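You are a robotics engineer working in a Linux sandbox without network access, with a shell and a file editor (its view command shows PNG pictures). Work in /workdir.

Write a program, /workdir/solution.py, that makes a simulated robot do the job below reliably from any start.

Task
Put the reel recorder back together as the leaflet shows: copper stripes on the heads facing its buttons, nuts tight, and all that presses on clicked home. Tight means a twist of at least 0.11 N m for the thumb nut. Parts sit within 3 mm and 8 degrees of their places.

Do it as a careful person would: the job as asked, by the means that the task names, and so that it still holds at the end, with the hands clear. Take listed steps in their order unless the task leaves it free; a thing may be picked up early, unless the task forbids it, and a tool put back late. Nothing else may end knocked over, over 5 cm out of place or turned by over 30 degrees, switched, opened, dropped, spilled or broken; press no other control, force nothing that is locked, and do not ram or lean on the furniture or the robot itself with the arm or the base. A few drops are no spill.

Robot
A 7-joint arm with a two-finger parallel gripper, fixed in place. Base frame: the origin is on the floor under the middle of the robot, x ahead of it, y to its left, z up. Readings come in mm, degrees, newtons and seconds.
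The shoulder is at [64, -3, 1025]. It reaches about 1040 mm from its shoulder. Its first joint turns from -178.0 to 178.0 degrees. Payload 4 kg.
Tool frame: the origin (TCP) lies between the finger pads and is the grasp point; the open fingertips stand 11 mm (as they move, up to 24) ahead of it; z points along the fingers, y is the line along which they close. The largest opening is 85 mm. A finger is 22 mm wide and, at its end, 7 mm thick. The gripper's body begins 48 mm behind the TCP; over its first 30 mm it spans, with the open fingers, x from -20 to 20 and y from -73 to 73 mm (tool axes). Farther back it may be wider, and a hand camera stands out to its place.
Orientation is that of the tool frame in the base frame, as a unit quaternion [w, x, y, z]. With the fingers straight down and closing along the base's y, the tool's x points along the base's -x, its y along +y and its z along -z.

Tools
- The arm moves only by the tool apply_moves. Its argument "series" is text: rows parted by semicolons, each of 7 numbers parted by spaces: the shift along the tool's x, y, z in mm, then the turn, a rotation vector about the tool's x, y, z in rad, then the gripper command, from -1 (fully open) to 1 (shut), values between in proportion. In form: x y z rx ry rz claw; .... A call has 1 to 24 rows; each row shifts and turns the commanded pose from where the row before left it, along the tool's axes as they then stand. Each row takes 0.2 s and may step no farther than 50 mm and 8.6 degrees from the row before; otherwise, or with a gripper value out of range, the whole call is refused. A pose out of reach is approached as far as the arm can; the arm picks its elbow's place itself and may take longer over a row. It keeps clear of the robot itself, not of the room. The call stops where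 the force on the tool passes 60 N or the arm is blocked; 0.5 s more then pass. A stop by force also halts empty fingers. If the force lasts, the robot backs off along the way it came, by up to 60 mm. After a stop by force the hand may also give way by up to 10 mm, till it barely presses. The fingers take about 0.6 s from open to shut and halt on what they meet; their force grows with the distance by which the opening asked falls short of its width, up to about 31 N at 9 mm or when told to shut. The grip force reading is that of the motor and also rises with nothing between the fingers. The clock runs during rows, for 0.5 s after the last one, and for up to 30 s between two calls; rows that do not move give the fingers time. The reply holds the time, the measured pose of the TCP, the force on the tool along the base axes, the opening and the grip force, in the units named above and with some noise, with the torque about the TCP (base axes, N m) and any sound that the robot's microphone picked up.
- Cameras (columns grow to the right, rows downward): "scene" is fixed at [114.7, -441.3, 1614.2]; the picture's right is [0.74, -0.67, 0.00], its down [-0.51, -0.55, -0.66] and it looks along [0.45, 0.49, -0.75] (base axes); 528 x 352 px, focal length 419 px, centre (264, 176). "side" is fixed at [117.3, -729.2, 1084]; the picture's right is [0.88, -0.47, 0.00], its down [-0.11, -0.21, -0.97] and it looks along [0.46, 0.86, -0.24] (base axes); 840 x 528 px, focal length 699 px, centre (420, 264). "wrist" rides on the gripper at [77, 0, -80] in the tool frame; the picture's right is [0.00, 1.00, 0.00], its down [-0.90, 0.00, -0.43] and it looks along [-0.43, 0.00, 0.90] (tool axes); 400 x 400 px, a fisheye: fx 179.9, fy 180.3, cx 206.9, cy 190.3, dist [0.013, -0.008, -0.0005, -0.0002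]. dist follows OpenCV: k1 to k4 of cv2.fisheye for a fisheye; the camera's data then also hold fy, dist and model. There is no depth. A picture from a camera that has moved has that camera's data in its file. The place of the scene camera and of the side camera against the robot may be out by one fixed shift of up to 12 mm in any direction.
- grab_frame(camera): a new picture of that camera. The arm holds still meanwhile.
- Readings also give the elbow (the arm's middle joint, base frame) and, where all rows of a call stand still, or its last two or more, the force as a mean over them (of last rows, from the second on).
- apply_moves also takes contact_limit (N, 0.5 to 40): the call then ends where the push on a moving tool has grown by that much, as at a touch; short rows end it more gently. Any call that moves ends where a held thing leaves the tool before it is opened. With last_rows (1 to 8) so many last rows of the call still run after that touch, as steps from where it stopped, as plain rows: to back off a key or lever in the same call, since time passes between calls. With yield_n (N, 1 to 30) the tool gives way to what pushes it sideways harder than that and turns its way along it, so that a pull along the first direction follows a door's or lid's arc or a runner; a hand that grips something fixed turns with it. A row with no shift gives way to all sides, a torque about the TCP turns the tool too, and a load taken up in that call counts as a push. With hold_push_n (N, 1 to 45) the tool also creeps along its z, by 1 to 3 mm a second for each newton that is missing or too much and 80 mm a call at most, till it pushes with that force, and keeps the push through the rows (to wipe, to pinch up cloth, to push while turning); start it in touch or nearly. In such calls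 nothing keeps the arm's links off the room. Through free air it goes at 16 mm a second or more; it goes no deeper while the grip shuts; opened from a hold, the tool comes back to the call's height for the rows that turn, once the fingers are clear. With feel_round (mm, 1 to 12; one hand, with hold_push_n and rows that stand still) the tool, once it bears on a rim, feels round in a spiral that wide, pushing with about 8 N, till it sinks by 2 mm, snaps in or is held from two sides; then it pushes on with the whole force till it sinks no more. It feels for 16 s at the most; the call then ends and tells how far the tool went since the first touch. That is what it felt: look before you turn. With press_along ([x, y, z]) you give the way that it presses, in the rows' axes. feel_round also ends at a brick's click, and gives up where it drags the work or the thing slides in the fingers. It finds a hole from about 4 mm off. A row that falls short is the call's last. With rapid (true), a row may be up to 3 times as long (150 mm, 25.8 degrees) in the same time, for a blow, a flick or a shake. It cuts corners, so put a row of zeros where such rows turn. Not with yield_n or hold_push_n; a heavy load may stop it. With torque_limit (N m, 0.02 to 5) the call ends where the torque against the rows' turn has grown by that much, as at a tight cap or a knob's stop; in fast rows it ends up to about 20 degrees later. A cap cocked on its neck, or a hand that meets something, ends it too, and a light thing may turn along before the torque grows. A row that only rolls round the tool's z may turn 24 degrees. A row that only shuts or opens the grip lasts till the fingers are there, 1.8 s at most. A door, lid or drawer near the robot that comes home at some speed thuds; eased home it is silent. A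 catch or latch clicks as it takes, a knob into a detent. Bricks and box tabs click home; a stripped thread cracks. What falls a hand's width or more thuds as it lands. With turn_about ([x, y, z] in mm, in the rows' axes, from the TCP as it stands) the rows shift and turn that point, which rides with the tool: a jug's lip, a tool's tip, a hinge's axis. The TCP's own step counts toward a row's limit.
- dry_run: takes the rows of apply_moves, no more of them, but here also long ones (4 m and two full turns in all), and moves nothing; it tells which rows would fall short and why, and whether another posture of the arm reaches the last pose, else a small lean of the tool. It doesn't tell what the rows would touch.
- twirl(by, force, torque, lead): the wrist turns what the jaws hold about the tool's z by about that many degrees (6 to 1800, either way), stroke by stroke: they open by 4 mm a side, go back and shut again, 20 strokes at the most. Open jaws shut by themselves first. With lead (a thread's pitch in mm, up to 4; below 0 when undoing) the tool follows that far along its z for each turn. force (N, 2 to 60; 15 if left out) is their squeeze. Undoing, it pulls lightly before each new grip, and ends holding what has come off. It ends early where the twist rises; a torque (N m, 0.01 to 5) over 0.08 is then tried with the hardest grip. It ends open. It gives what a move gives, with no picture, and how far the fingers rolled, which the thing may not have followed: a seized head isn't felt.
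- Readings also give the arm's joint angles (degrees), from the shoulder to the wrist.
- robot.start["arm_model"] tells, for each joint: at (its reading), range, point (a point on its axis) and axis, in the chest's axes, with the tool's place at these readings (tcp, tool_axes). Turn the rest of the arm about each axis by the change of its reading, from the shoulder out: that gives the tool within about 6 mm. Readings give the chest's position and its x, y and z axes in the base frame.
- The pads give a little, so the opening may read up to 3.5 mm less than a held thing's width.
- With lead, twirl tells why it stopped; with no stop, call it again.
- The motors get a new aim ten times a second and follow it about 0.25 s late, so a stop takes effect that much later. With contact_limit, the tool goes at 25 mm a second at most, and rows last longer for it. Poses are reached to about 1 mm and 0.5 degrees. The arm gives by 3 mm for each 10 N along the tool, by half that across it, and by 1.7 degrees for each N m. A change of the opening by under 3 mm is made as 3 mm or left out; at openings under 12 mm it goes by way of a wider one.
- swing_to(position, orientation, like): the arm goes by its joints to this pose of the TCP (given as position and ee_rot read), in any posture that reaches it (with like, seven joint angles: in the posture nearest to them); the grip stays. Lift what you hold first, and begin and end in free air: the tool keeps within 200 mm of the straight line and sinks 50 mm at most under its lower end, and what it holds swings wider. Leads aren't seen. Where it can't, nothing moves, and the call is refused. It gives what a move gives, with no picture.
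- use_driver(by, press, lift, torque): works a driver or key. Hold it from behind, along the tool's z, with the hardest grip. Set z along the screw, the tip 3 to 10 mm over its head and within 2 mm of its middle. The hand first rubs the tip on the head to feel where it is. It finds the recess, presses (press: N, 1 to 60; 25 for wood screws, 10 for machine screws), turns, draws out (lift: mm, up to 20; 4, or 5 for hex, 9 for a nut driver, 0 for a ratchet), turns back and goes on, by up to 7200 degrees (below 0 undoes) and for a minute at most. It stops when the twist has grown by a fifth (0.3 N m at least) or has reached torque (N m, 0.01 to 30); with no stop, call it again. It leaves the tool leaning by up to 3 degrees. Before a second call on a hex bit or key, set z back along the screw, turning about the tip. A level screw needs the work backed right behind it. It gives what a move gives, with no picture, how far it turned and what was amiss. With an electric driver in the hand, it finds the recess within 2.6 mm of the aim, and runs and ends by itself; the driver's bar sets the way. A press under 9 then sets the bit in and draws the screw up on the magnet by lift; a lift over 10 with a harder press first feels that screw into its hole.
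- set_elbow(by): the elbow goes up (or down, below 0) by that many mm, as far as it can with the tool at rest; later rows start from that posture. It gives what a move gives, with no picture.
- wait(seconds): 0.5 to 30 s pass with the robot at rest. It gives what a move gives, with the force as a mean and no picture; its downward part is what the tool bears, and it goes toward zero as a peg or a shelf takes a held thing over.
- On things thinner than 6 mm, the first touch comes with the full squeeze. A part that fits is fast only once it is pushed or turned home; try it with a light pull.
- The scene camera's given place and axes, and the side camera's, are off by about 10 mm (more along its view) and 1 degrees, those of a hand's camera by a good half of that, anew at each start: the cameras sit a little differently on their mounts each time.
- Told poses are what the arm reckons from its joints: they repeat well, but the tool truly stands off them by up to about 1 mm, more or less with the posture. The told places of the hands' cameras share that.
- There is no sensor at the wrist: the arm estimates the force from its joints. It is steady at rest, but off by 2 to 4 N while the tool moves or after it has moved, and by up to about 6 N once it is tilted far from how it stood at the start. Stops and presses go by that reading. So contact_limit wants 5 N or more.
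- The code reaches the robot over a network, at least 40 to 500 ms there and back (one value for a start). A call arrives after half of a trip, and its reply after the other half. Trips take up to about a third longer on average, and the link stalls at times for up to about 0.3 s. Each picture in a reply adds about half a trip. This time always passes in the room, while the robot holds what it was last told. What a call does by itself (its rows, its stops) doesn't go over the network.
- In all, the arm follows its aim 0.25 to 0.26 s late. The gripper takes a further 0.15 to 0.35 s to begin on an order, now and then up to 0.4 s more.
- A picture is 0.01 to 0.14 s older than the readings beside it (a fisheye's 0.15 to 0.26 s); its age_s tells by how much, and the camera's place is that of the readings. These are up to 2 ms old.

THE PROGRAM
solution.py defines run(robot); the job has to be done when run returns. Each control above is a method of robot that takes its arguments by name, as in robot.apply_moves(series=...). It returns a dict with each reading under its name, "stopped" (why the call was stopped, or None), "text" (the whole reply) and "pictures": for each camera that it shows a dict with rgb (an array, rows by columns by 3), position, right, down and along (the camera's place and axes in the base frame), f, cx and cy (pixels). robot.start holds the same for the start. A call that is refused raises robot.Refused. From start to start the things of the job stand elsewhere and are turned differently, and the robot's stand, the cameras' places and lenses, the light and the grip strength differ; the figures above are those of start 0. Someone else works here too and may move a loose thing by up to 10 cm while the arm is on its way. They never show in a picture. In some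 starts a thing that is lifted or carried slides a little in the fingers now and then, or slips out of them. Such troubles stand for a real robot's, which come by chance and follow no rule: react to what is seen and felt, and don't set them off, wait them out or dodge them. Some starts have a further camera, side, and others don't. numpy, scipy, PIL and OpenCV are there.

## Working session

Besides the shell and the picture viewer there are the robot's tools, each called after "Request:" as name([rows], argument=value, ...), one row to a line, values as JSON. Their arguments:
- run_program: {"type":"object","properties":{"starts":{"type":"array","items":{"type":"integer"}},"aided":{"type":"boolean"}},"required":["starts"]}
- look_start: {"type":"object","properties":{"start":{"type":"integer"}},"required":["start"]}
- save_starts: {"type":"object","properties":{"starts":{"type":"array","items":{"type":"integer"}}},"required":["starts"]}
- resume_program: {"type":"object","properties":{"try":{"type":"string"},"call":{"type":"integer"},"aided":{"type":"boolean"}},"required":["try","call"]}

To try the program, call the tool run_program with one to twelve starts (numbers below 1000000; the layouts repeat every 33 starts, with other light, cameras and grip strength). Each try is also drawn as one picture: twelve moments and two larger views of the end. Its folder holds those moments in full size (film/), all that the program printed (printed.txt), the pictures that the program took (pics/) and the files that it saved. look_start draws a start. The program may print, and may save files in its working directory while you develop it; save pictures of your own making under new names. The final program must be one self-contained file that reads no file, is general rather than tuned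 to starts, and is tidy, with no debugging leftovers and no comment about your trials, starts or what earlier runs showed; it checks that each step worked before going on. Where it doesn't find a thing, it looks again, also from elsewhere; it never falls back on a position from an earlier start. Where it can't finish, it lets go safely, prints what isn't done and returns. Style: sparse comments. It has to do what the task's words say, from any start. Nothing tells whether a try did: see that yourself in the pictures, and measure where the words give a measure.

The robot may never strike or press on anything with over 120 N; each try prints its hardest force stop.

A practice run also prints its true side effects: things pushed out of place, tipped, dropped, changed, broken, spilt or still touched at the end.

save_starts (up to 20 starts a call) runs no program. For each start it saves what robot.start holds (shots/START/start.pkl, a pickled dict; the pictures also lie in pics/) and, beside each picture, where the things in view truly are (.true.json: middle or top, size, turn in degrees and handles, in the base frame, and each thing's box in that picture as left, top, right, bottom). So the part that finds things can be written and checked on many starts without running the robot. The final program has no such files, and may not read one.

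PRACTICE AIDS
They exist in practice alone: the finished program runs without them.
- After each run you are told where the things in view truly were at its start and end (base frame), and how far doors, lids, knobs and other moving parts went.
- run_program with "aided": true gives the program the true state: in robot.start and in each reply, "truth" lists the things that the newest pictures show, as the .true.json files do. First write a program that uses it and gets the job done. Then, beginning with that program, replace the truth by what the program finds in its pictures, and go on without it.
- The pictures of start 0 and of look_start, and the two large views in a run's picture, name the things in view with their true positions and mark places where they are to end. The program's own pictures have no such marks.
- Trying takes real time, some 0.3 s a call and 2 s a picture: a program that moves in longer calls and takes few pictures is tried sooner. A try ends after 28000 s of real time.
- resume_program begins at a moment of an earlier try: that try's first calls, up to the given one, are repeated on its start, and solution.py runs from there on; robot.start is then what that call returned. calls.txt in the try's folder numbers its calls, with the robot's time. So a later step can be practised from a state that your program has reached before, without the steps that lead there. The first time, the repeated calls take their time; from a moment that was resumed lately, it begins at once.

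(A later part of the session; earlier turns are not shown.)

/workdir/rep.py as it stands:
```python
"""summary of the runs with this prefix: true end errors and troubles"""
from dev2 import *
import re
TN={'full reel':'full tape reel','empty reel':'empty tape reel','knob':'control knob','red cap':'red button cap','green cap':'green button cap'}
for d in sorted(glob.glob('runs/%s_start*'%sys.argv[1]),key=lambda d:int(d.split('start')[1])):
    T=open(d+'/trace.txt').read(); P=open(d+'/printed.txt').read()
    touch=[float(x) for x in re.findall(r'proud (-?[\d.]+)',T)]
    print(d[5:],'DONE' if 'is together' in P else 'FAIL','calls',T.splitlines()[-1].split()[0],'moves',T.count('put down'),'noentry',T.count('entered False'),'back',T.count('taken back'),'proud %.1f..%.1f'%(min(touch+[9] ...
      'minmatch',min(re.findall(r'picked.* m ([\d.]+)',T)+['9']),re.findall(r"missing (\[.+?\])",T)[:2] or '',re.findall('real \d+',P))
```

Request:
run_program(starts=[0,1,2,3,4,6,7,8,9,10,11,12], aided=true)

```text
start 0: the program ran to its end; ended at 1729 s after 642 calls; force stops 0; side effects: none; picture: runs/019_start0/film.png
truly, at the start (base frame, mm): reel recorder deck middle [570.0, 150.0, 804.0], turned -90.0 degrees; reel table middle [613.0, 591.0, 754.0], turned -72.0 degrees; full tape reel middle [635.0, 405.0, 767.0], turned -90.0 degrees; guide roller middle [351.0, 495.0, 748.0], turned 88.0 degrees; reel table middle [728.0, -272.0, 752.0], turned 59.0 degrees; empty tape reel middle [635.0, -105.0, 767.0], turned -90.0 degrees; guide roller middle [484.0, -271.0, 755.0], turned 7.0 degrees; pinch roller middle [353.0, -21.0, 751.0], turned 109.0 degrees; reel keeper middle [532.0, 543.0, 759.0], turned -143.0 degrees; control knob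 middle [350.0, 594.0, 753.0], turned 0.0 degrees; reel keeper middle [392.0, -143.0, 759.0], turned -166.0 degrees; control knob middle [365.0, 237.0, 757.0], turned -92.0 degrees; thumb nut middle [436.0, 542.0, 755.0], turned 73.0 degrees; thumb nut middle [529.0, -319.0, 751.0], turned -166.0 degrees; thumb nut middle [416.0, 8.0, 755.0], turned 37.0 degrees; erase head middle [346.0, 399.0, 754.0], turned 166.0 degrees
truly, at the end (base frame, mm): reel recorder deck middle [570.0, 150.0, 804.0], turned -90.0 degrees; reel table middle [615.0, 220.0, 829.0], turned -88.0 degrees; full tape reel middle [616.0, 220.0, 840.0], turned -89.0 degrees; guide roller middle [528.0, 265.0, 834.0], turned 98.0 degrees; reel table middle [616.0, 80.0, 829.0], turned 72.0 degrees; empty tape reel middle [616.0, 80.0, 840.0], turned -93.0 degrees; guide roller middle [527.0, 35.0, 834.0], turned 36.0 degrees; pinch roller middle [510.0, 90.0, 834.0], turned 157.0 degrees; reel keeper middle [615.0, 220.0, 857.0], turned -154.0 degrees; control knob middle [475.0, 223.0, 833.0], turned 43.0 degrees; reel keeper middle [615.0, 80.0, 857.0], turned -127.0 degrees; control knob middle [475.0, 268.0, 833.0], turned -95.0 degrees; thumb nut middle [510.0, 90.0, 847.0], turned 131.0 degrees; thumb nut middle [527.0, 35.0, 847.0], turned 73.0 degrees; thumb nut middle [527.0, 265.0, 847.0], turned 158.0 degrees; erase head middle [520.0, 183.0, 834.0], turned -90.0 degrees
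erase head: it did not go home; trying again
knob: the grip on the knob failed; trying again
knob: the knob is no longer where it lay; trying again
The recorder is together.
real 3129 s, in calls 2982 s

start 1: the program ran to its end; ended at 566 s after 331 calls; force stops 0; side effects: none; picture: runs/019_start1/film.png
truly, at the start (base frame, mm): reel recorder deck middle [473.0, 150.0, 804.0], turned -90.0 degrees; reel table middle [524.0, 504.0, 754.0], turned -54.0 degrees; full tape reel middle [537.0, 406.0, 767.0], turned -90.0 degrees; guide roller middle [297.0, 530.0, 755.0], turned 178.0 degrees; reel table middle [545.0, -319.0, 751.0], turned 22.0 degrees; empty tape reel middle [539.0, -104.0, 767.0], turned -90.0 degrees; guide roller middle [310.0, -232.0, 755.0], turned 174.0 degrees; pinch roller middle [439.0, -77.0, 755.0], turned -48.0 degrees; reel keeper middle [449.0, 593.0, 759.0], turned 108.0 degrees; control knob middle [252.0, 492.0, 753.0], turned -84.0 degrees; reel keeper middle [362.0, -94.0, 759.0], turned 80.0 degrees; control knob middle [251.0, 580.0, 753.0], turned 8.0 degrees; thumb nut middle [400.0, 330.0, 755.0], turned 109.0 degrees; thumb nut middle [250.0, -117.0, 751.0], turned 86.0 degrees; thumb nut middle [468.0, -276.0, 755.0], turned 114.0 degrees; erase head middle [292.0, 150.0, 759.0], turned 117.0 degrees
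truly, at the end (base frame, mm): reel recorder deck middle [473.0, 150.0, 804.0], turned -90.0 degrees; reel table middle [524.0, 504.0, 754.0], turned -54.0 degrees; full tape reel middle [537.0, 406.0, 767.0], turned -90.0 degrees; guide roller middle [297.0, 530.0, 755.0], turned 178.0 degrees; reel table middle [545.0, -319.0, 751.0], turned 22.0 degrees; empty tape reel middle [539.0, -104.0, 767.0], turned -90.0 degrees; guide roller middle [310.0, -232.0, 755.0], turned 174.0 degrees; pinch roller middle [439.0, -77.0, 755.0], turned -48.0 degrees; reel keeper middle [449.0, 593.0, 759.0], turned 108.0 degrees; control knob middle [252.0, 492.0, 753.0], turned -84.0 degrees; reel keeper middle [362.0, -94.0, 759.0], turned 80.0 degrees; control knob middle [251.0, 580.0, 753.0], turned 8.0 degrees; thumb nut middle [400.0, 330.0, 755.0], turned 109.0 degrees; thumb nut middle [250.0, -117.0, 751.0], turned 86.0 degrees; thumb nut middle [468.0, -276.0, 755.0], turned 114.0 degrees; erase head middle [423.0, 183.0, 834.0], turned -90.0 degrees
play head: the play head lies otherwise than it seemed; trying again
play head: the play head lies otherwise than it seemed; trying again
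play head: the play head lies otherwise than it seemed; trying again
play head: the play head lies otherwise than it seemed; trying again
play head: the play head lies otherwise than it seemed; trying again
play head: the play head lies otherwise than it seemed; trying again
play head: the arm fell short; trying again
play head: the arm fell short; trying again
play head: the arm fell short; trying again
Stopped at the play head: the arm fell short. Not fitted: play head, head cover, guide roller, guide roller, pinch roller, thumb nut, thumb nut, thumb nut, reel table, reel table, full reel, empty reel, reel keeper, reel keeper, red cap, green cap, knob, knob.
real 731 s, in calls 557 s

start 2: the program ran to its end; ended at 1976 s after 696 calls; force stops 0; side effects: none; picture: runs/019_start2/film.png
truly, at the start (base frame, mm): reel recorder deck middle [672.0, 119.0, 804.0], turned -90.0 degrees; reel table middle [712.0, 554.0, 754.0], turned 135.0 degrees; full tape reel middle [738.0, 374.0, 767.0], turned -90.0 degrees; guide roller middle [550.0, 533.0, 755.0], turned 64.0 degrees; reel table middle [705.0, -314.0, 754.0], turned -107.0 degrees; empty tape reel middle [736.0, -136.0, 767.0], turned -90.0 degrees; guide roller middle [448.0, -102.0, 748.0], turned 83.0 degrees; pinch roller middle [451.0, -25.0, 751.0], turned -176.0 degrees; reel keeper middle [484.0, 500.0, 759.0], turned -52.0 degrees; control knob middle [564.0, 471.0, 757.0], turned -54.0 degrees; reel keeper middle [487.0, -245.0, 759.0], turned 58.0 degrees; control knob middle [529.0, 311.0, 757.0], turned -42.0 degrees; thumb nut middle [449.0, 419.0, 751.0], turned -90.0 degrees; thumb nut middle [574.0, -331.0, 755.0], turned 125.0 degrees; thumb nut middle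 [646.0, -116.0, 755.0], turned 6.0 degrees; erase head middle [607.0, 555.0, 759.0], turned 84.0 degrees
truly, at the end (base frame, mm): reel recorder deck middle [672.0, 119.0, 804.0], turned -90.0 degrees; reel table middle [712.0, 554.0, 754.0], turned 135.0 degrees; full tape reel middle [738.0, 374.0, 767.0], turned -90.0 degrees; guide roller middle [630.0, 234.0, 834.0], turned 36.0 degrees; reel table middle [705.0, -314.0, 754.0], turned -107.0 degrees; empty tape reel middle [737.0, -136.0, 767.0], turned -90.0 degrees; guide roller middle [630.0, 4.0, 834.0], turned -68.0 degrees; pinch roller middle [612.0, 60.0, 834.0], turned -173.0 degrees; reel keeper middle [485.0, 500.0, 759.0], turned -52.0 degrees; control knob middle [564.0, 471.0, 757.0], turned -54.0 degrees; reel keeper middle [487.0, -245.0, 759.0], turned 58.0 degrees; control knob middle [529.0, 311.0, 757.0], turned -42.0 degrees; thumb nut middle [582.0, -173.0, 755.0], turned 113.0 degrees; thumb nut middle [574.0, -331.0, 755.0], turned 125.0 degrees; thumb nut middle [630.0, 234.0, 847.0], turned 148.0 degrees; erase head middle [623.0, 152.0, 834.0], turned -90.0 degrees
thumb nut: it does not go onto its seat; trying again
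thumb nut: it does not go onto its seat; trying again
thumb nut: it does not go onto its seat; trying again
thumb nut: it does not go onto its seat; trying again
thumb nut: it does not go onto its seat; trying again
thumb nut: it does not go onto its seat; trying again
thumb nut: it does not go onto its seat; trying again
thumb nut: it does not go onto its seat; trying again
thumb nut: it does not go onto its seat; trying again
thumb nut: it does not go onto its seat; trying again
Stopped at the thumb nut: it does not go onto its seat. Not fitted: thumb nut, thumb nut, reel table, reel table, full reel, empty reel, reel keeper, reel keeper, red cap, green cap, knob, knob.
real 4388 s, in calls 4237 s

start 3: the program ran to its end; ended at 1375 s after 509 calls; force stops 0; side effects: none; picture: runs/019_start3/film.png
truly, at the start (base frame, mm): reel recorder deck middle [478.0, 115.0, 804.0], turned -90.0 degrees; reel table middle [629.0, 545.0, 754.0], turned 156.0 degrees; full tape reel middle [543.0, 370.0, 767.0], turned -90.0 degrees; guide roller middle [283.0, 418.0, 755.0], turned 41.0 degrees; reel table middle [607.0, -202.0, 754.0], turned -147.0 degrees; empty tape reel middle [544.0, -140.0, 767.0], turned -90.0 degrees; guide roller middle [246.0, -20.0, 746.0], turned 123.0 degrees; pinch roller middle [370.0, -234.0, 755.0], turned -76.0 degrees; reel keeper middle [370.0, 547.0, 759.0], turned -30.0 degrees; control knob middle [294.0, 477.0, 757.0], turned 94.0 degrees; reel keeper middle [366.0, -193.0, 759.0], turned 153.0 degrees; control knob middle [391.0, 296.0, 757.0], turned -126.0 degrees; thumb nut middle [446.0, 344.0, 755.0], turned -95.0 degrees; thumb nut middle [473.0, -332.0, 755.0], turned -14.0 degrees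; thumb nut middle [333.0, 124.0, 755.0], turned -47.0 degrees; erase head middle [437.0, 510.0, 759.0], turned -179.0 degrees
truly, at the end (base frame, mm): reel recorder deck middle [478.0, 115.0, 804.0], turned -90.0 degrees; reel table middle [523.0, 185.0, 829.0], turned 159.0 degrees; full tape reel middle [523.0, 186.0, 840.0], turned -90.0 degrees; guide roller middle [435.0, 230.0, 834.0], turned 9.0 degrees; reel table middle [524.0, 45.0, 829.0], turned -133.0 degrees; empty tape reel middle [524.0, 45.0, 840.0], turned -88.0 degrees; guide roller middle [435.0, 0.0, 834.0], turned 159.0 degrees; pinch roller middle [418.0, 55.0, 834.0], turned -30.0 degrees; reel keeper middle [523.0, 185.0, 857.0], turned -76.0 degrees; control knob middle [383.0, 188.0, 832.0], turned 56.0 degrees; reel keeper middle [524.0, 45.0, 857.0], turned -168.0 degrees; control knob middle [383.0, 233.0, 833.0], turned -177.0 degrees; thumb nut middle [435.0, 230.0, 847.0], turned -26.0 degrees; thumb nut middle [419.0, 55.0, 847.0], turned 133.0 degrees; thumb nut middle [436.0, 0.0, 847.0], turned 68.0 degrees; erase head middle [428.0, 148.0, 834.0], turned -89.0 degrees
The recorder is together.
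real 2720 s, in calls 2626 s

start 4: the program ran to its end; ended at 1520 s after 542 calls; force stops 0; side effects: none; picture: runs/019_start4/film.png
truly, at the start (base frame, mm): reel recorder deck middle [570.0, 100.0, 804.0], turned -90.0 degrees; reel table middle [612.0, 573.0, 751.0], turned 38.0 degrees; full tape reel middle [635.0, 355.0, 767.0], turned -90.0 degrees; guide roller middle [389.0, 449.0, 755.0], turned -92.0 degrees; reel table middle [818.0, -248.0, 745.0], turned 69.0 degrees; empty tape reel middle [635.0, -155.0, 767.0], turned -90.0 degrees; guide roller middle [516.0, -127.0, 755.0], turned -62.0 degrees; pinch roller middle [383.0, -175.0, 755.0], turned -47.0 degrees; reel keeper middle [527.0, 440.0, 759.0], turned 144.0 degrees; control knob middle [411.0, 150.0, 757.0], turned -64.0 degrees; reel keeper middle [496.0, -323.0, 759.0], turned 111.0 degrees; control knob middle [535.0, 550.0, 757.0], turned 112.0 degrees; thumb nut middle [487.0, 348.0, 755.0], turned 36.0 degrees; thumb nut middle [377.0, -255.0, 755.0], turned -140.0 degrees; thumb nut middle [383.0, 41.0, 755.0], turned 118.0 degrees; erase head middle [521.0, 399.0, 759.0], turned -54.0 degrees
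truly, at the end (base frame, mm): reel recorder deck middle [570.0, 100.0, 804.0], turned -90.0 degrees; reel table middle [615.0, 170.0, 829.0], turned -48.0 degrees; full tape reel middle [616.0, 170.0, 840.0], turned -91.0 degrees; guide roller middle [527.0, 215.0, 834.0], turned -128.0 degrees; reel table middle [616.0, 30.0, 829.0], turned 78.0 degrees; empty tape reel middle [616.0, 30.0, 840.0], turned -90.0 degrees; guide roller middle [528.0, -15.0, 834.0], turned -68.0 degrees; pinch roller middle [511.0, 40.0, 834.0], turned -18.0 degrees; reel keeper middle [615.0, 170.0, 857.0], turned 99.0 degrees; control knob middle [475.0, 218.0, 833.0], turned -53.0 degrees; reel keeper middle [615.0, 30.0, 857.0], turned 152.0 degrees; control knob middle [475.0, 173.0, 833.0], turned 109.0 degrees; thumb nut middle [527.0, 215.0, 847.0], turned 115.0 degrees; thumb nut middle [510.0, 40.0, 847.0], turned -24.0 degrees; thumb nut middle [527.0, -15.0, 847.0], turned -153.0 degrees; erase head middle [520.0, 133.0, 834.0], turned -91.0 degrees
reel keeper: the grip on the reel keeper failed; trying again
reel keeper: the reel keeper is no longer where it lay; trying again
The recorder is together.
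real 2911 s, in calls 2768 s

start 6: the program ran to its end; ended at 1529 s after 555 calls; force stops 0; side effects: none; picture: runs/019_start6/film.png
truly, at the start (base frame, mm): reel recorder deck middle [424.0, 9.0, 804.0], turned -90.0 degrees; reel table middle [446.0, 474.0, 752.0], turned -91.0 degrees; full tape reel middle [491.0, 263.0, 767.0], turned -90.0 degrees; guide roller middle [272.0, 317.0, 755.0], turned -4.0 degrees; reel table middle [531.0, -467.0, 750.0], turned 166.0 degrees; empty tape reel middle [487.0, -247.0, 767.0], turned -90.0 degrees; guide roller middle [302.0, -343.0, 755.0], turned -78.0 degrees; pinch roller middle [234.0, 59.0, 755.0], turned -66.0 degrees; reel keeper middle [204.0, 362.0, 750.0], turned -82.0 degrees; control knob middle [371.0, 466.0, 757.0], turned -157.0 degrees; reel keeper middle [298.0, -389.0, 759.0], turned -93.0 degrees; control knob middle [236.0, 125.0, 757.0], turned 32.0 degrees; thumb nut middle [220.0, 214.0, 755.0], turned -1.0 degrees; thumb nut middle [242.0, -388.0, 755.0], turned 128.0 degrees; thumb nut middle [367.0, -473.0, 746.0], turned 175.0 degrees; erase head middle [414.0, 421.0, 759.0], turned -14.0 degrees
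truly, at the end (base frame, mm): reel recorder deck middle [425.0, 9.0, 804.0], turned -90.0 degrees; reel table middle [470.0, 78.0, 829.0], turned -150.0 degrees; full tape reel middle [471.0, 78.0, 840.0], turned -92.0 degrees; guide roller middle [382.0, 123.0, 834.0], turned -54.0 degrees; reel table middle [469.0, -61.0, 829.0], turned -138.0 degrees; empty tape reel middle [469.0, -61.0, 840.0], turned -91.0 degrees; guide roller middle [380.0, -107.0, 834.0], turned -38.0 degrees; pinch roller middle [364.0, -51.0, 834.0], turned -142.0 degrees; reel keeper middle [470.0, 78.0, 857.0], turned 106.0 degrees; control knob middle [330.0, 82.0, 833.0], turned 159.0 degrees; reel keeper middle [469.0, -62.0, 857.0], turned -52.0 degrees; control knob middle [330.0, 127.0, 833.0], turned 39.0 degrees; thumb nut middle [382.0, 124.0, 847.0], turned 51.0 degrees; thumb nut middle [381.0, -106.0, 847.0], turned -86.0 degrees; thumb nut middle [364.0, -51.0, 847.0], turned -36.0 degrees; erase head middle [375.0, 42.0, 834.0], turned -90.0 degrees
play head: the play head is no longer where it lay; trying again
The recorder is together.
real 2794 s, in calls 2668 s

start 7: the program ran to its end; ended at 1623 s after 623 calls; force stops 0; side effects: none; picture: runs/019_start7/film.png
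truly, at the start (base frame, mm): reel recorder deck middle [420.0, 100.0, 804.0], turned -90.0 degrees; reel table middle [537.0, 535.0, 754.0], turned -139.0 degrees; full tape reel middle [485.0, 355.0, 767.0], turned -90.0 degrees; guide roller middle [276.0, 174.0, 755.0], turned 157.0 degrees; reel table middle [468.0, -109.0, 754.0], turned 90.0 degrees; empty tape reel middle [485.0, -155.0, 767.0], turned -90.0 degrees; guide roller middle [390.0, -350.0, 755.0], turned -149.0 degrees; pinch roller middle [270.0, -90.0, 755.0], turned 84.0 degrees; reel keeper middle [418.0, 574.0, 750.0], turned 47.0 degrees; control knob middle [235.0, 400.0, 757.0], turned 87.0 degrees; reel keeper middle [391.0, -311.0, 759.0], turned -15.0 degrees; control knob middle [199.0, 353.0, 753.0], turned -171.0 degrees; thumb nut middle [247.0, 545.0, 755.0], turned 55.0 degrees; thumb nut middle [271.0, -321.0, 755.0], turned 55.0 degrees; thumb nut middle [223.0, -144.0, 755.0], turned -98.0 degrees; erase head middle [227.0, 153.0, 759.0], turned 59.0 degrees
truly, at the end (base frame, mm): reel recorder deck middle [420.0, 100.0, 804.0], turned -90.0 degrees; reel table middle [465.0, 30.0, 829.0], turned 178.0 degrees; full tape reel middle [465.0, 170.0, 840.0], turned -93.0 degrees; reel table middle [465.0, 170.0, 829.0], turned 179.0 degrees; empty tape reel middle [465.0, 30.0, 840.0], turned -97.0 degrees; guide roller middle [377.0, -15.0, 834.0], turned -114.0 degrees; pinch roller middle [360.0, 40.0, 834.0], turned 161.0 degrees; reel keeper middle [465.0, 170.0, 857.0], turned -13.0 degrees; control knob middle [325.0, 173.0, 833.0], turned 49.0 degrees; reel keeper middle [465.0, 30.0, 857.0], turned 24.0 degrees; control knob middle [325.0, 218.0, 833.0],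 turned -122.0 degrees; thumb nut middle [377.0, 215.0, 847.0], turned 101.0 degrees; thumb nut middle [360.0, 40.0, 847.0], turned -146.0 degrees; thumb nut middle [377.0, -15.0, 847.0], turned 28.0 degrees; erase head middle [370.0, 133.0, 834.0], turned -90.0 degrees; play head middle [370.0, 97.0, 834.0], turned -91.0 degrees
The recorder is together.
real 2827 s, in calls 2700 s

start 8: the program ran to its end; ended at 1197 s after 527 calls; force stops 0; side effects: none; picture: runs/019_start8/film.png
truly, at the start (base frame, mm): reel recorder deck middle [420.0, 0.0, 804.0], turned -90.0 degrees; reel table middle [640.0, 310.0, 745.0], turned -55.0 degrees; full tape reel middle [485.0, 255.0, 767.0], turned -90.0 degrees; guide roller middle [227.0, 428.0, 755.0], turned -146.0 degrees; reel table middle [476.0, -356.0, 754.0], turned 160.0 degrees; empty tape reel middle [485.0, -255.0, 767.0], turned -90.0 degrees; guide roller middle [232.0, -102.0, 755.0], turned 167.0 degrees; pinch roller middle [419.0, -418.0, 755.0], turned -133.0 degrees; reel keeper middle [386.0, 448.0, 759.0], turned -17.0 degrees; control knob middle [381.0, 371.0, 757.0], turned -80.0 degrees; reel keeper middle [234.0, -363.0, 759.0], turned -97.0 degrees; control knob middle [334.0, 376.0, 757.0], turned 85.0 degrees; thumb nut middle [198.0, 303.0, 751.0], turned -88.0 degrees; thumb nut middle [299.0, -319.0, 755.0], turned -121.0 degrees; thumb nut middle [279.0, -185.0, 755.0], turned 107.0 degrees; erase head middle [222.0, 264.0, 759.0], turned 10.0 degrees
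truly, at the end (base frame, mm): reel recorder deck middle [420.0, 0.0, 804.0], turned -90.0 degrees; reel table middle [640.0, 310.0, 745.0], turned -55.0 degrees; full tape reel middle [485.0, 255.0, 767.0], turned -90.0 degrees; guide roller middle [376.0, -115.0, 834.0], turned -174.0 degrees; reel table middle [476.0, -356.0, 754.0], turned 160.0 degrees; empty tape reel middle [485.0, -255.0, 767.0], turned -90.0 degrees; guide roller middle [377.0, 115.0, 834.0], turned -142.0 degrees; pinch roller middle [360.0, -60.0, 834.0], turned -102.0 degrees; reel keeper middle [386.0, 448.0, 759.0], turned -17.0 degrees; control knob middle [381.0, 371.0, 757.0], turned -80.0 degrees; reel keeper middle [234.0, -363.0, 759.0], turned -97.0 degrees; control knob middle [334.0, 376.0, 757.0], turned 85.0 degrees; thumb nut middle [355.0, 292.0, 755.0], turned -172.0 degrees; thumb nut middle [299.0, -319.0, 755.0], turned -121.0 degrees; thumb nut middle [279.0, -185.0, 755.0], turned 107.0 degrees; erase head middle [370.0, 33.0, 834.0], turned -90.0 degrees
head cover: stopped in row 9: the held thing left the tool; the commanded pose is now the measured one; trying again
head cover: it slipped out of the fingers; trying again
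guide roller: stopped in row 14: the held thing left the tool; the commanded pose is now the measured one; trying again
guide roller: it slipped out of the fingers; trying again
thumb nut: the thumb nut lies otherwise than it seemed; trying again
thumb nut: the arm fell short; trying again
thumb nut: it does not go onto its seat; trying again
thumb nut: it does not go onto its seat; trying again
thumb nut: it does not go onto its seat; trying again
thumb nut: it does not go onto its seat; trying again
thumb nut: it does not go onto its seat; trying again
thumb nut: stopped in row 12: the held thing left the tool; the commanded pose is now the measured one; trying again
thumb nut: it slipped out of the fingers; trying again
Stopped at the thumb nut: it does not go onto its seat. Not fitted: thumb nut, thumb nut, thumb nut, reel table, reel table, full reel, empty reel, reel keeper, reel keeper, red cap, green cap, knob, knob.
real 2556 s, in calls 2409 s

start 9: the program ran to its end; ended at 1504 s after 517 calls; force stops 0; side effects: none; picture: runs/019_start9/film.png
truly, at the start (base frame, mm): reel recorder deck middle [555.0, 27.0, 804.0], turned -90.0 degrees; reel table middle [676.0, 362.0, 754.0], turned 121.0 degrees; full tape reel middle [635.0, 305.0, 767.0], turned -90.0 degrees; guide roller middle [539.0, 443.0, 755.0], turned 17.0 degrees; reel table middle [848.0, -254.0, 745.0], turned -114.0 degrees; empty tape reel middle [635.0, -205.0, 767.0], turned -90.0 degrees; guide roller middle [449.0, -387.0, 755.0], turned -174.0 degrees; pinch roller middle [374.0, 105.0, 755.0], turned 50.0 degrees; reel keeper middle [383.0, 216.0, 759.0], turned 76.0 degrees; control knob middle [362.0, 369.0, 757.0], turned 71.0 degrees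; reel keeper middle [379.0, -331.0, 759.0], turned -8.0 degrees; control knob middle [507.0, 328.0, 757.0], turned 160.0 degrees; thumb nut middle [478.0, 529.0, 746.0], turned -97.0 degrees; thumb nut middle [473.0, -195.0, 755.0], turned -85.0 degrees; thumb nut middle [365.0, -125.0, 755.0], turned 112.0 degrees; erase head middle [377.0, 498.0, 759.0], turned 22.0 degrees
truly, at the end (base frame, mm): reel recorder deck middle [555.0, 27.0, 804.0], turned -90.0 degrees; reel table middle [600.0, 97.0, 829.0], turned 106.0 degrees; full tape reel middle [601.0, 96.0, 840.0], turned -90.0 degrees; guide roller middle [512.0, 142.0, 834.0], turned -8.0 degrees; reel table middle [600.0, -43.0, 829.0], turned -86.0 degrees; empty tape reel middle [600.0, -43.0, 840.0], turned -88.0 degrees; guide roller middle [512.0, -88.0, 834.0], turned -144.0 degrees; pinch roller middle [495.0, -33.0, 834.0], turned 34.0 degrees; reel keeper middle [601.0, 97.0, 857.0], turned 57.0 degrees; control knob middle [461.0, 100.0, 833.0], turned 29.0 degrees; reel keeper middle [600.0, -43.0, 857.0], turned 30.0 degrees; control knob middle [461.0, 145.0, 833.0], turned 132.0 degrees; thumb nut middle [495.0, -33.0, 847.0], turned -78.0 degrees; thumb nut middle [512.0, -88.0, 847.0], turned 23.0 degrees; thumb nut middle [513.0, 142.0, 847.0], turned -121.0 degrees; erase head middle [505.0, 60.0, 834.0], turned -90.0 degrees
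play head: the play head is no longer where it lay; trying again
The recorder is together.
real 2739 s, in calls 2572 s

start 10: the program ran to its end; ended at 1479 s after 532 calls; force stops 0; side effects: none; picture: runs/019_start10/film.png
truly, at the start (base frame, mm): reel recorder deck middle [427.0, 30.0, 804.0], turned -91.0 degrees; reel table middle [576.0, 476.0, 754.0], turned 106.0 degrees; full tape reel middle [495.0, 284.0, 767.0], turned -91.0 degrees; guide roller middle [335.0, 229.0, 755.0], turned -129.0 degrees; reel table middle [583.0, -401.0, 751.0], turned -173.0 degrees; empty tape reel middle [490.0, -226.0, 767.0], turned -91.0 degrees; guide roller middle [414.0, -384.0, 755.0], turned 101.0 degrees; pinch roller middle [291.0, -382.0, 755.0], turned -172.0 degrees; reel keeper middle [227.0, 455.0, 759.0], turned -153.0 degrees; control knob middle [306.0, 475.0, 757.0], turned 62.0 degrees; reel keeper middle [359.0, -254.0, 759.0], turned -119.0 degrees; control knob middle [247.0, 221.0, 757.0], turned -142.0 degrees; thumb nut middle [362.0, 521.0, 746.0], turned -169.0 degrees; thumb nut middle [346.0, -380.0, 755.0], turned 76.0 degrees; thumb nut middle [380.0, -338.0, 755.0], turned -5.0 degrees; erase head middle [199.0, 135.0, 749.0], turned 81.0 degrees
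truly, at the end (base frame, mm): reel recorder deck middle [427.0, 29.0, 804.0], turned -91.0 degrees; reel table middle [473.0, 99.0, 829.0], turned 77.0 degrees; full tape reel middle [472.0, 99.0, 840.0], turned -87.0 degrees; reel table middle [471.0, -41.0, 829.0], turned 170.0 degrees; empty tape reel middle [472.0, -41.0, 840.0], turned -89.0 degrees; guide roller middle [383.0, -85.0, 834.0], turned 141.0 degrees; pinch roller middle [366.0, -30.0, 834.0], turned -112.0 degrees; reel keeper middle [471.0, -41.0, 857.0], turned 130.0 degrees; control knob middle [333.0, 103.0, 833.0], turned 18.0 degrees; reel keeper middle [473.0, 99.0, 857.0], turned -62.0 degrees; control knob middle [333.0, 148.0, 833.0], turned -164.0 degrees; thumb nut middle [385.0, 145.0, 847.0], turned -116.0 degrees; thumb nut middle [367.0, -30.0, 847.0], turned -141.0 degrees; thumb nut middle [383.0, -85.0, 847.0], turned 125.0 degrees; erase head middle [377.0, 63.0, 834.0], turned -90.0 degrees; play head middle [377.0, 27.0, 834.0], turned -91.0 degrees
The recorder is together.
real 2879 s, in calls 2725 s

start 11: the program ran to its end; ended at 501 s after 281 calls; force stops 0; side effects: none; picture: runs/019_start11/film.png
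truly, at the start (base frame, mm): reel recorder deck middle [420.0, 0.0, 804.0], turned -90.0 degrees; reel table middle [448.0, 196.0, 754.0], turned 151.0 degrees; full tape reel middle [485.0, 255.0, 767.0], turned -90.0 degrees; guide roller middle [382.0, 441.0, 755.0], turned -159.0 degrees; reel table middle [575.0, -386.0, 752.0], turned 96.0 degrees; empty tape reel middle [485.0, -255.0, 767.0], turned -90.0 degrees; guide roller middle [395.0, -476.0, 746.0], turned 142.0 degrees; pinch roller middle [234.0, -260.0, 755.0], turned -165.0 degrees; reel keeper middle [275.0, 476.0, 750.0], turned -5.0 degrees; control knob middle [254.0, 119.0, 757.0], turned -99.0 degrees; reel keeper middle [404.0, -354.0, 759.0], turned -179.0 degrees; control knob middle [256.0, 168.0, 757.0], turned 3.0 degrees; thumb nut middle [338.0, 472.0, 746.0], turned 124.0 degrees; thumb nut middle [238.0, -156.0, 755.0], turned 61.0 degrees; thumb nut middle [267.0, -7.0, 755.0], turned -84.0 degrees; erase head middle [248.0, 301.0, 759.0], turned -154.0 degrees
truly, at the end (base frame, mm): reel recorder deck middle [420.0, 0.0, 804.0], turned -90.0 degrees; reel table middle [448.0, 196.0, 754.0], turned 151.0 degrees; full tape reel middle [485.0, 255.0, 767.0], turned -90.0 degrees; guide roller middle [377.0, 115.0, 834.0], turned 156.0 degrees; reel table middle [575.0, -386.0, 752.0], turned 96.0 degrees; empty tape reel middle [485.0, -255.0, 767.0], turned -90.0 degrees; guide roller middle [377.0, -115.0, 834.0], turned -130.0 degrees; pinch roller middle [360.0, -60.0, 834.0], turned -120.0 degrees; reel keeper middle [275.0, 476.0, 750.0], turned -5.0 degrees; control knob middle [254.0, 119.0, 757.0], turned -99.0 degrees; reel keeper middle [404.0, -354.0,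 759.0], turned -179.0 degrees; control knob middle [256.0, 168.0, 757.0], turned 3.0 degrees; thumb nut middle [338.0, 472.0, 746.0], turned 124.0 degrees; thumb nut middle [238.0, -156.0, 755.0], turned 61.0 degrees; thumb nut middle [267.0, -7.0, 755.0], turned -84.0 degrees; erase head middle [370.0, 33.0, 834.0], turned -90.0 degrees
play head: the play head is no longer where it lay; trying again
thumb nut: there is no way to grip the thumb nut; trying again
thumb nut: there is no way to grip the thumb nut; trying again
thumb nut: there is no way to grip the thumb nut; trying again
thumb nut: there is no way to grip the thumb nut; trying again
thumb nut: there is no way to grip the thumb nut; trying again
thumb nut: there is no way to grip the thumb nut; trying again
thumb nut: there is no way to grip the thumb nut; trying again
thumb nut: there is no way to grip the thumb nut; trying again
thumb nut: there is no way to grip the thumb nut; trying again
Stopped at the thumb nut: there is no way to grip the thumb nut. Not fitted: thumb nut, thumb nut, thumb nut, reel table, reel table, full reel, empty reel, reel keeper, reel keeper, red cap, green cap, knob, knob.
real 669 s, in calls 528 s

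start 12: the program ran to its end; ended at 1362 s after 470 calls; force stops 0; side effects: none; picture: runs/019_start12/film.png
truly, at the start (base frame, mm): reel recorder deck middle [520.0, 150.0, 804.0], turned -90.0 degrees; reel table middle [656.0, 568.0, 754.0], turned -49.0 degrees; full tape reel middle [585.0, 405.0, 767.0], turned -90.0 degrees; guide roller middle [495.0, 539.0, 755.0], turned -9.0 degrees; reel table middle [632.0, -209.0, 754.0], turned 77.0 degrees; empty tape reel middle [585.0, -105.0, 767.0], turned -90.0 degrees; guide roller middle [335.0, 12.0, 755.0], turned 92.0 degrees; pinch roller middle [375.0, -238.0, 755.0], turned -132.0 degrees; reel keeper middle [451.0, 626.0, 750.0], turned 0.0 degrees; control knob middle [333.0, 184.0, 757.0], turned 96.0 degrees; reel keeper middle [441.0, -290.0, 759.0], turned 47.0 degrees; control knob middle [315.0, 369.0, 757.0], turned 152.0 degrees; thumb nut middle [414.0, 565.0, 755.0], turned 93.0 degrees; thumb nut middle [514.0, -199.0, 755.0], turned 178.0 degrees; thumb nut middle [370.0, 123.0, 755.0], turned 44.0 degrees; erase head middle [317.0, 589.0, 759.0], turned -123.0 degrees
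truly, at the end (base frame, mm): reel recorder deck middle [520.0, 149.0, 804.0], turned -90.0 degrees; reel table middle [566.0, 219.0, 829.0], turned -49.0 degrees; full tape reel middle [566.0, 219.0, 840.0], turned -91.0 degrees; guide roller middle [477.0, 265.0, 834.0], turned -39.0 degrees; reel table middle [565.0, 80.0, 829.0], turned 107.0 degrees; empty tape reel middle [566.0, 80.0, 840.0], turned -92.0 degrees; guide roller middle [478.0, 35.0, 834.0], turned 91.0 degrees; pinch roller middle [460.0, 90.0, 834.0], turned -87.0 degrees; reel keeper middle [565.0, 220.0, 857.0], turned -34.0 degrees; control knob middle [425.0, 267.0, 833.0], turned 97.0 degrees; reel keeper middle [565.0, 80.0, 857.0], turned 100.0 degrees; control knob middle [425.0, 222.0, 833.0], turned 126.0 degrees; thumb nut middle [460.0, 89.0, 847.0], turned 123.0 degrees; thumb nut middle [477.0, 34.0, 847.0], turned -76.0 degrees; thumb nut middle [477.0, 264.0, 847.0], turned 160.0 degrees; erase head middle [470.0, 182.0, 835.0], turned -90.0 degrees
The recorder is together.
real 2799 s, in calls 2672 s
```

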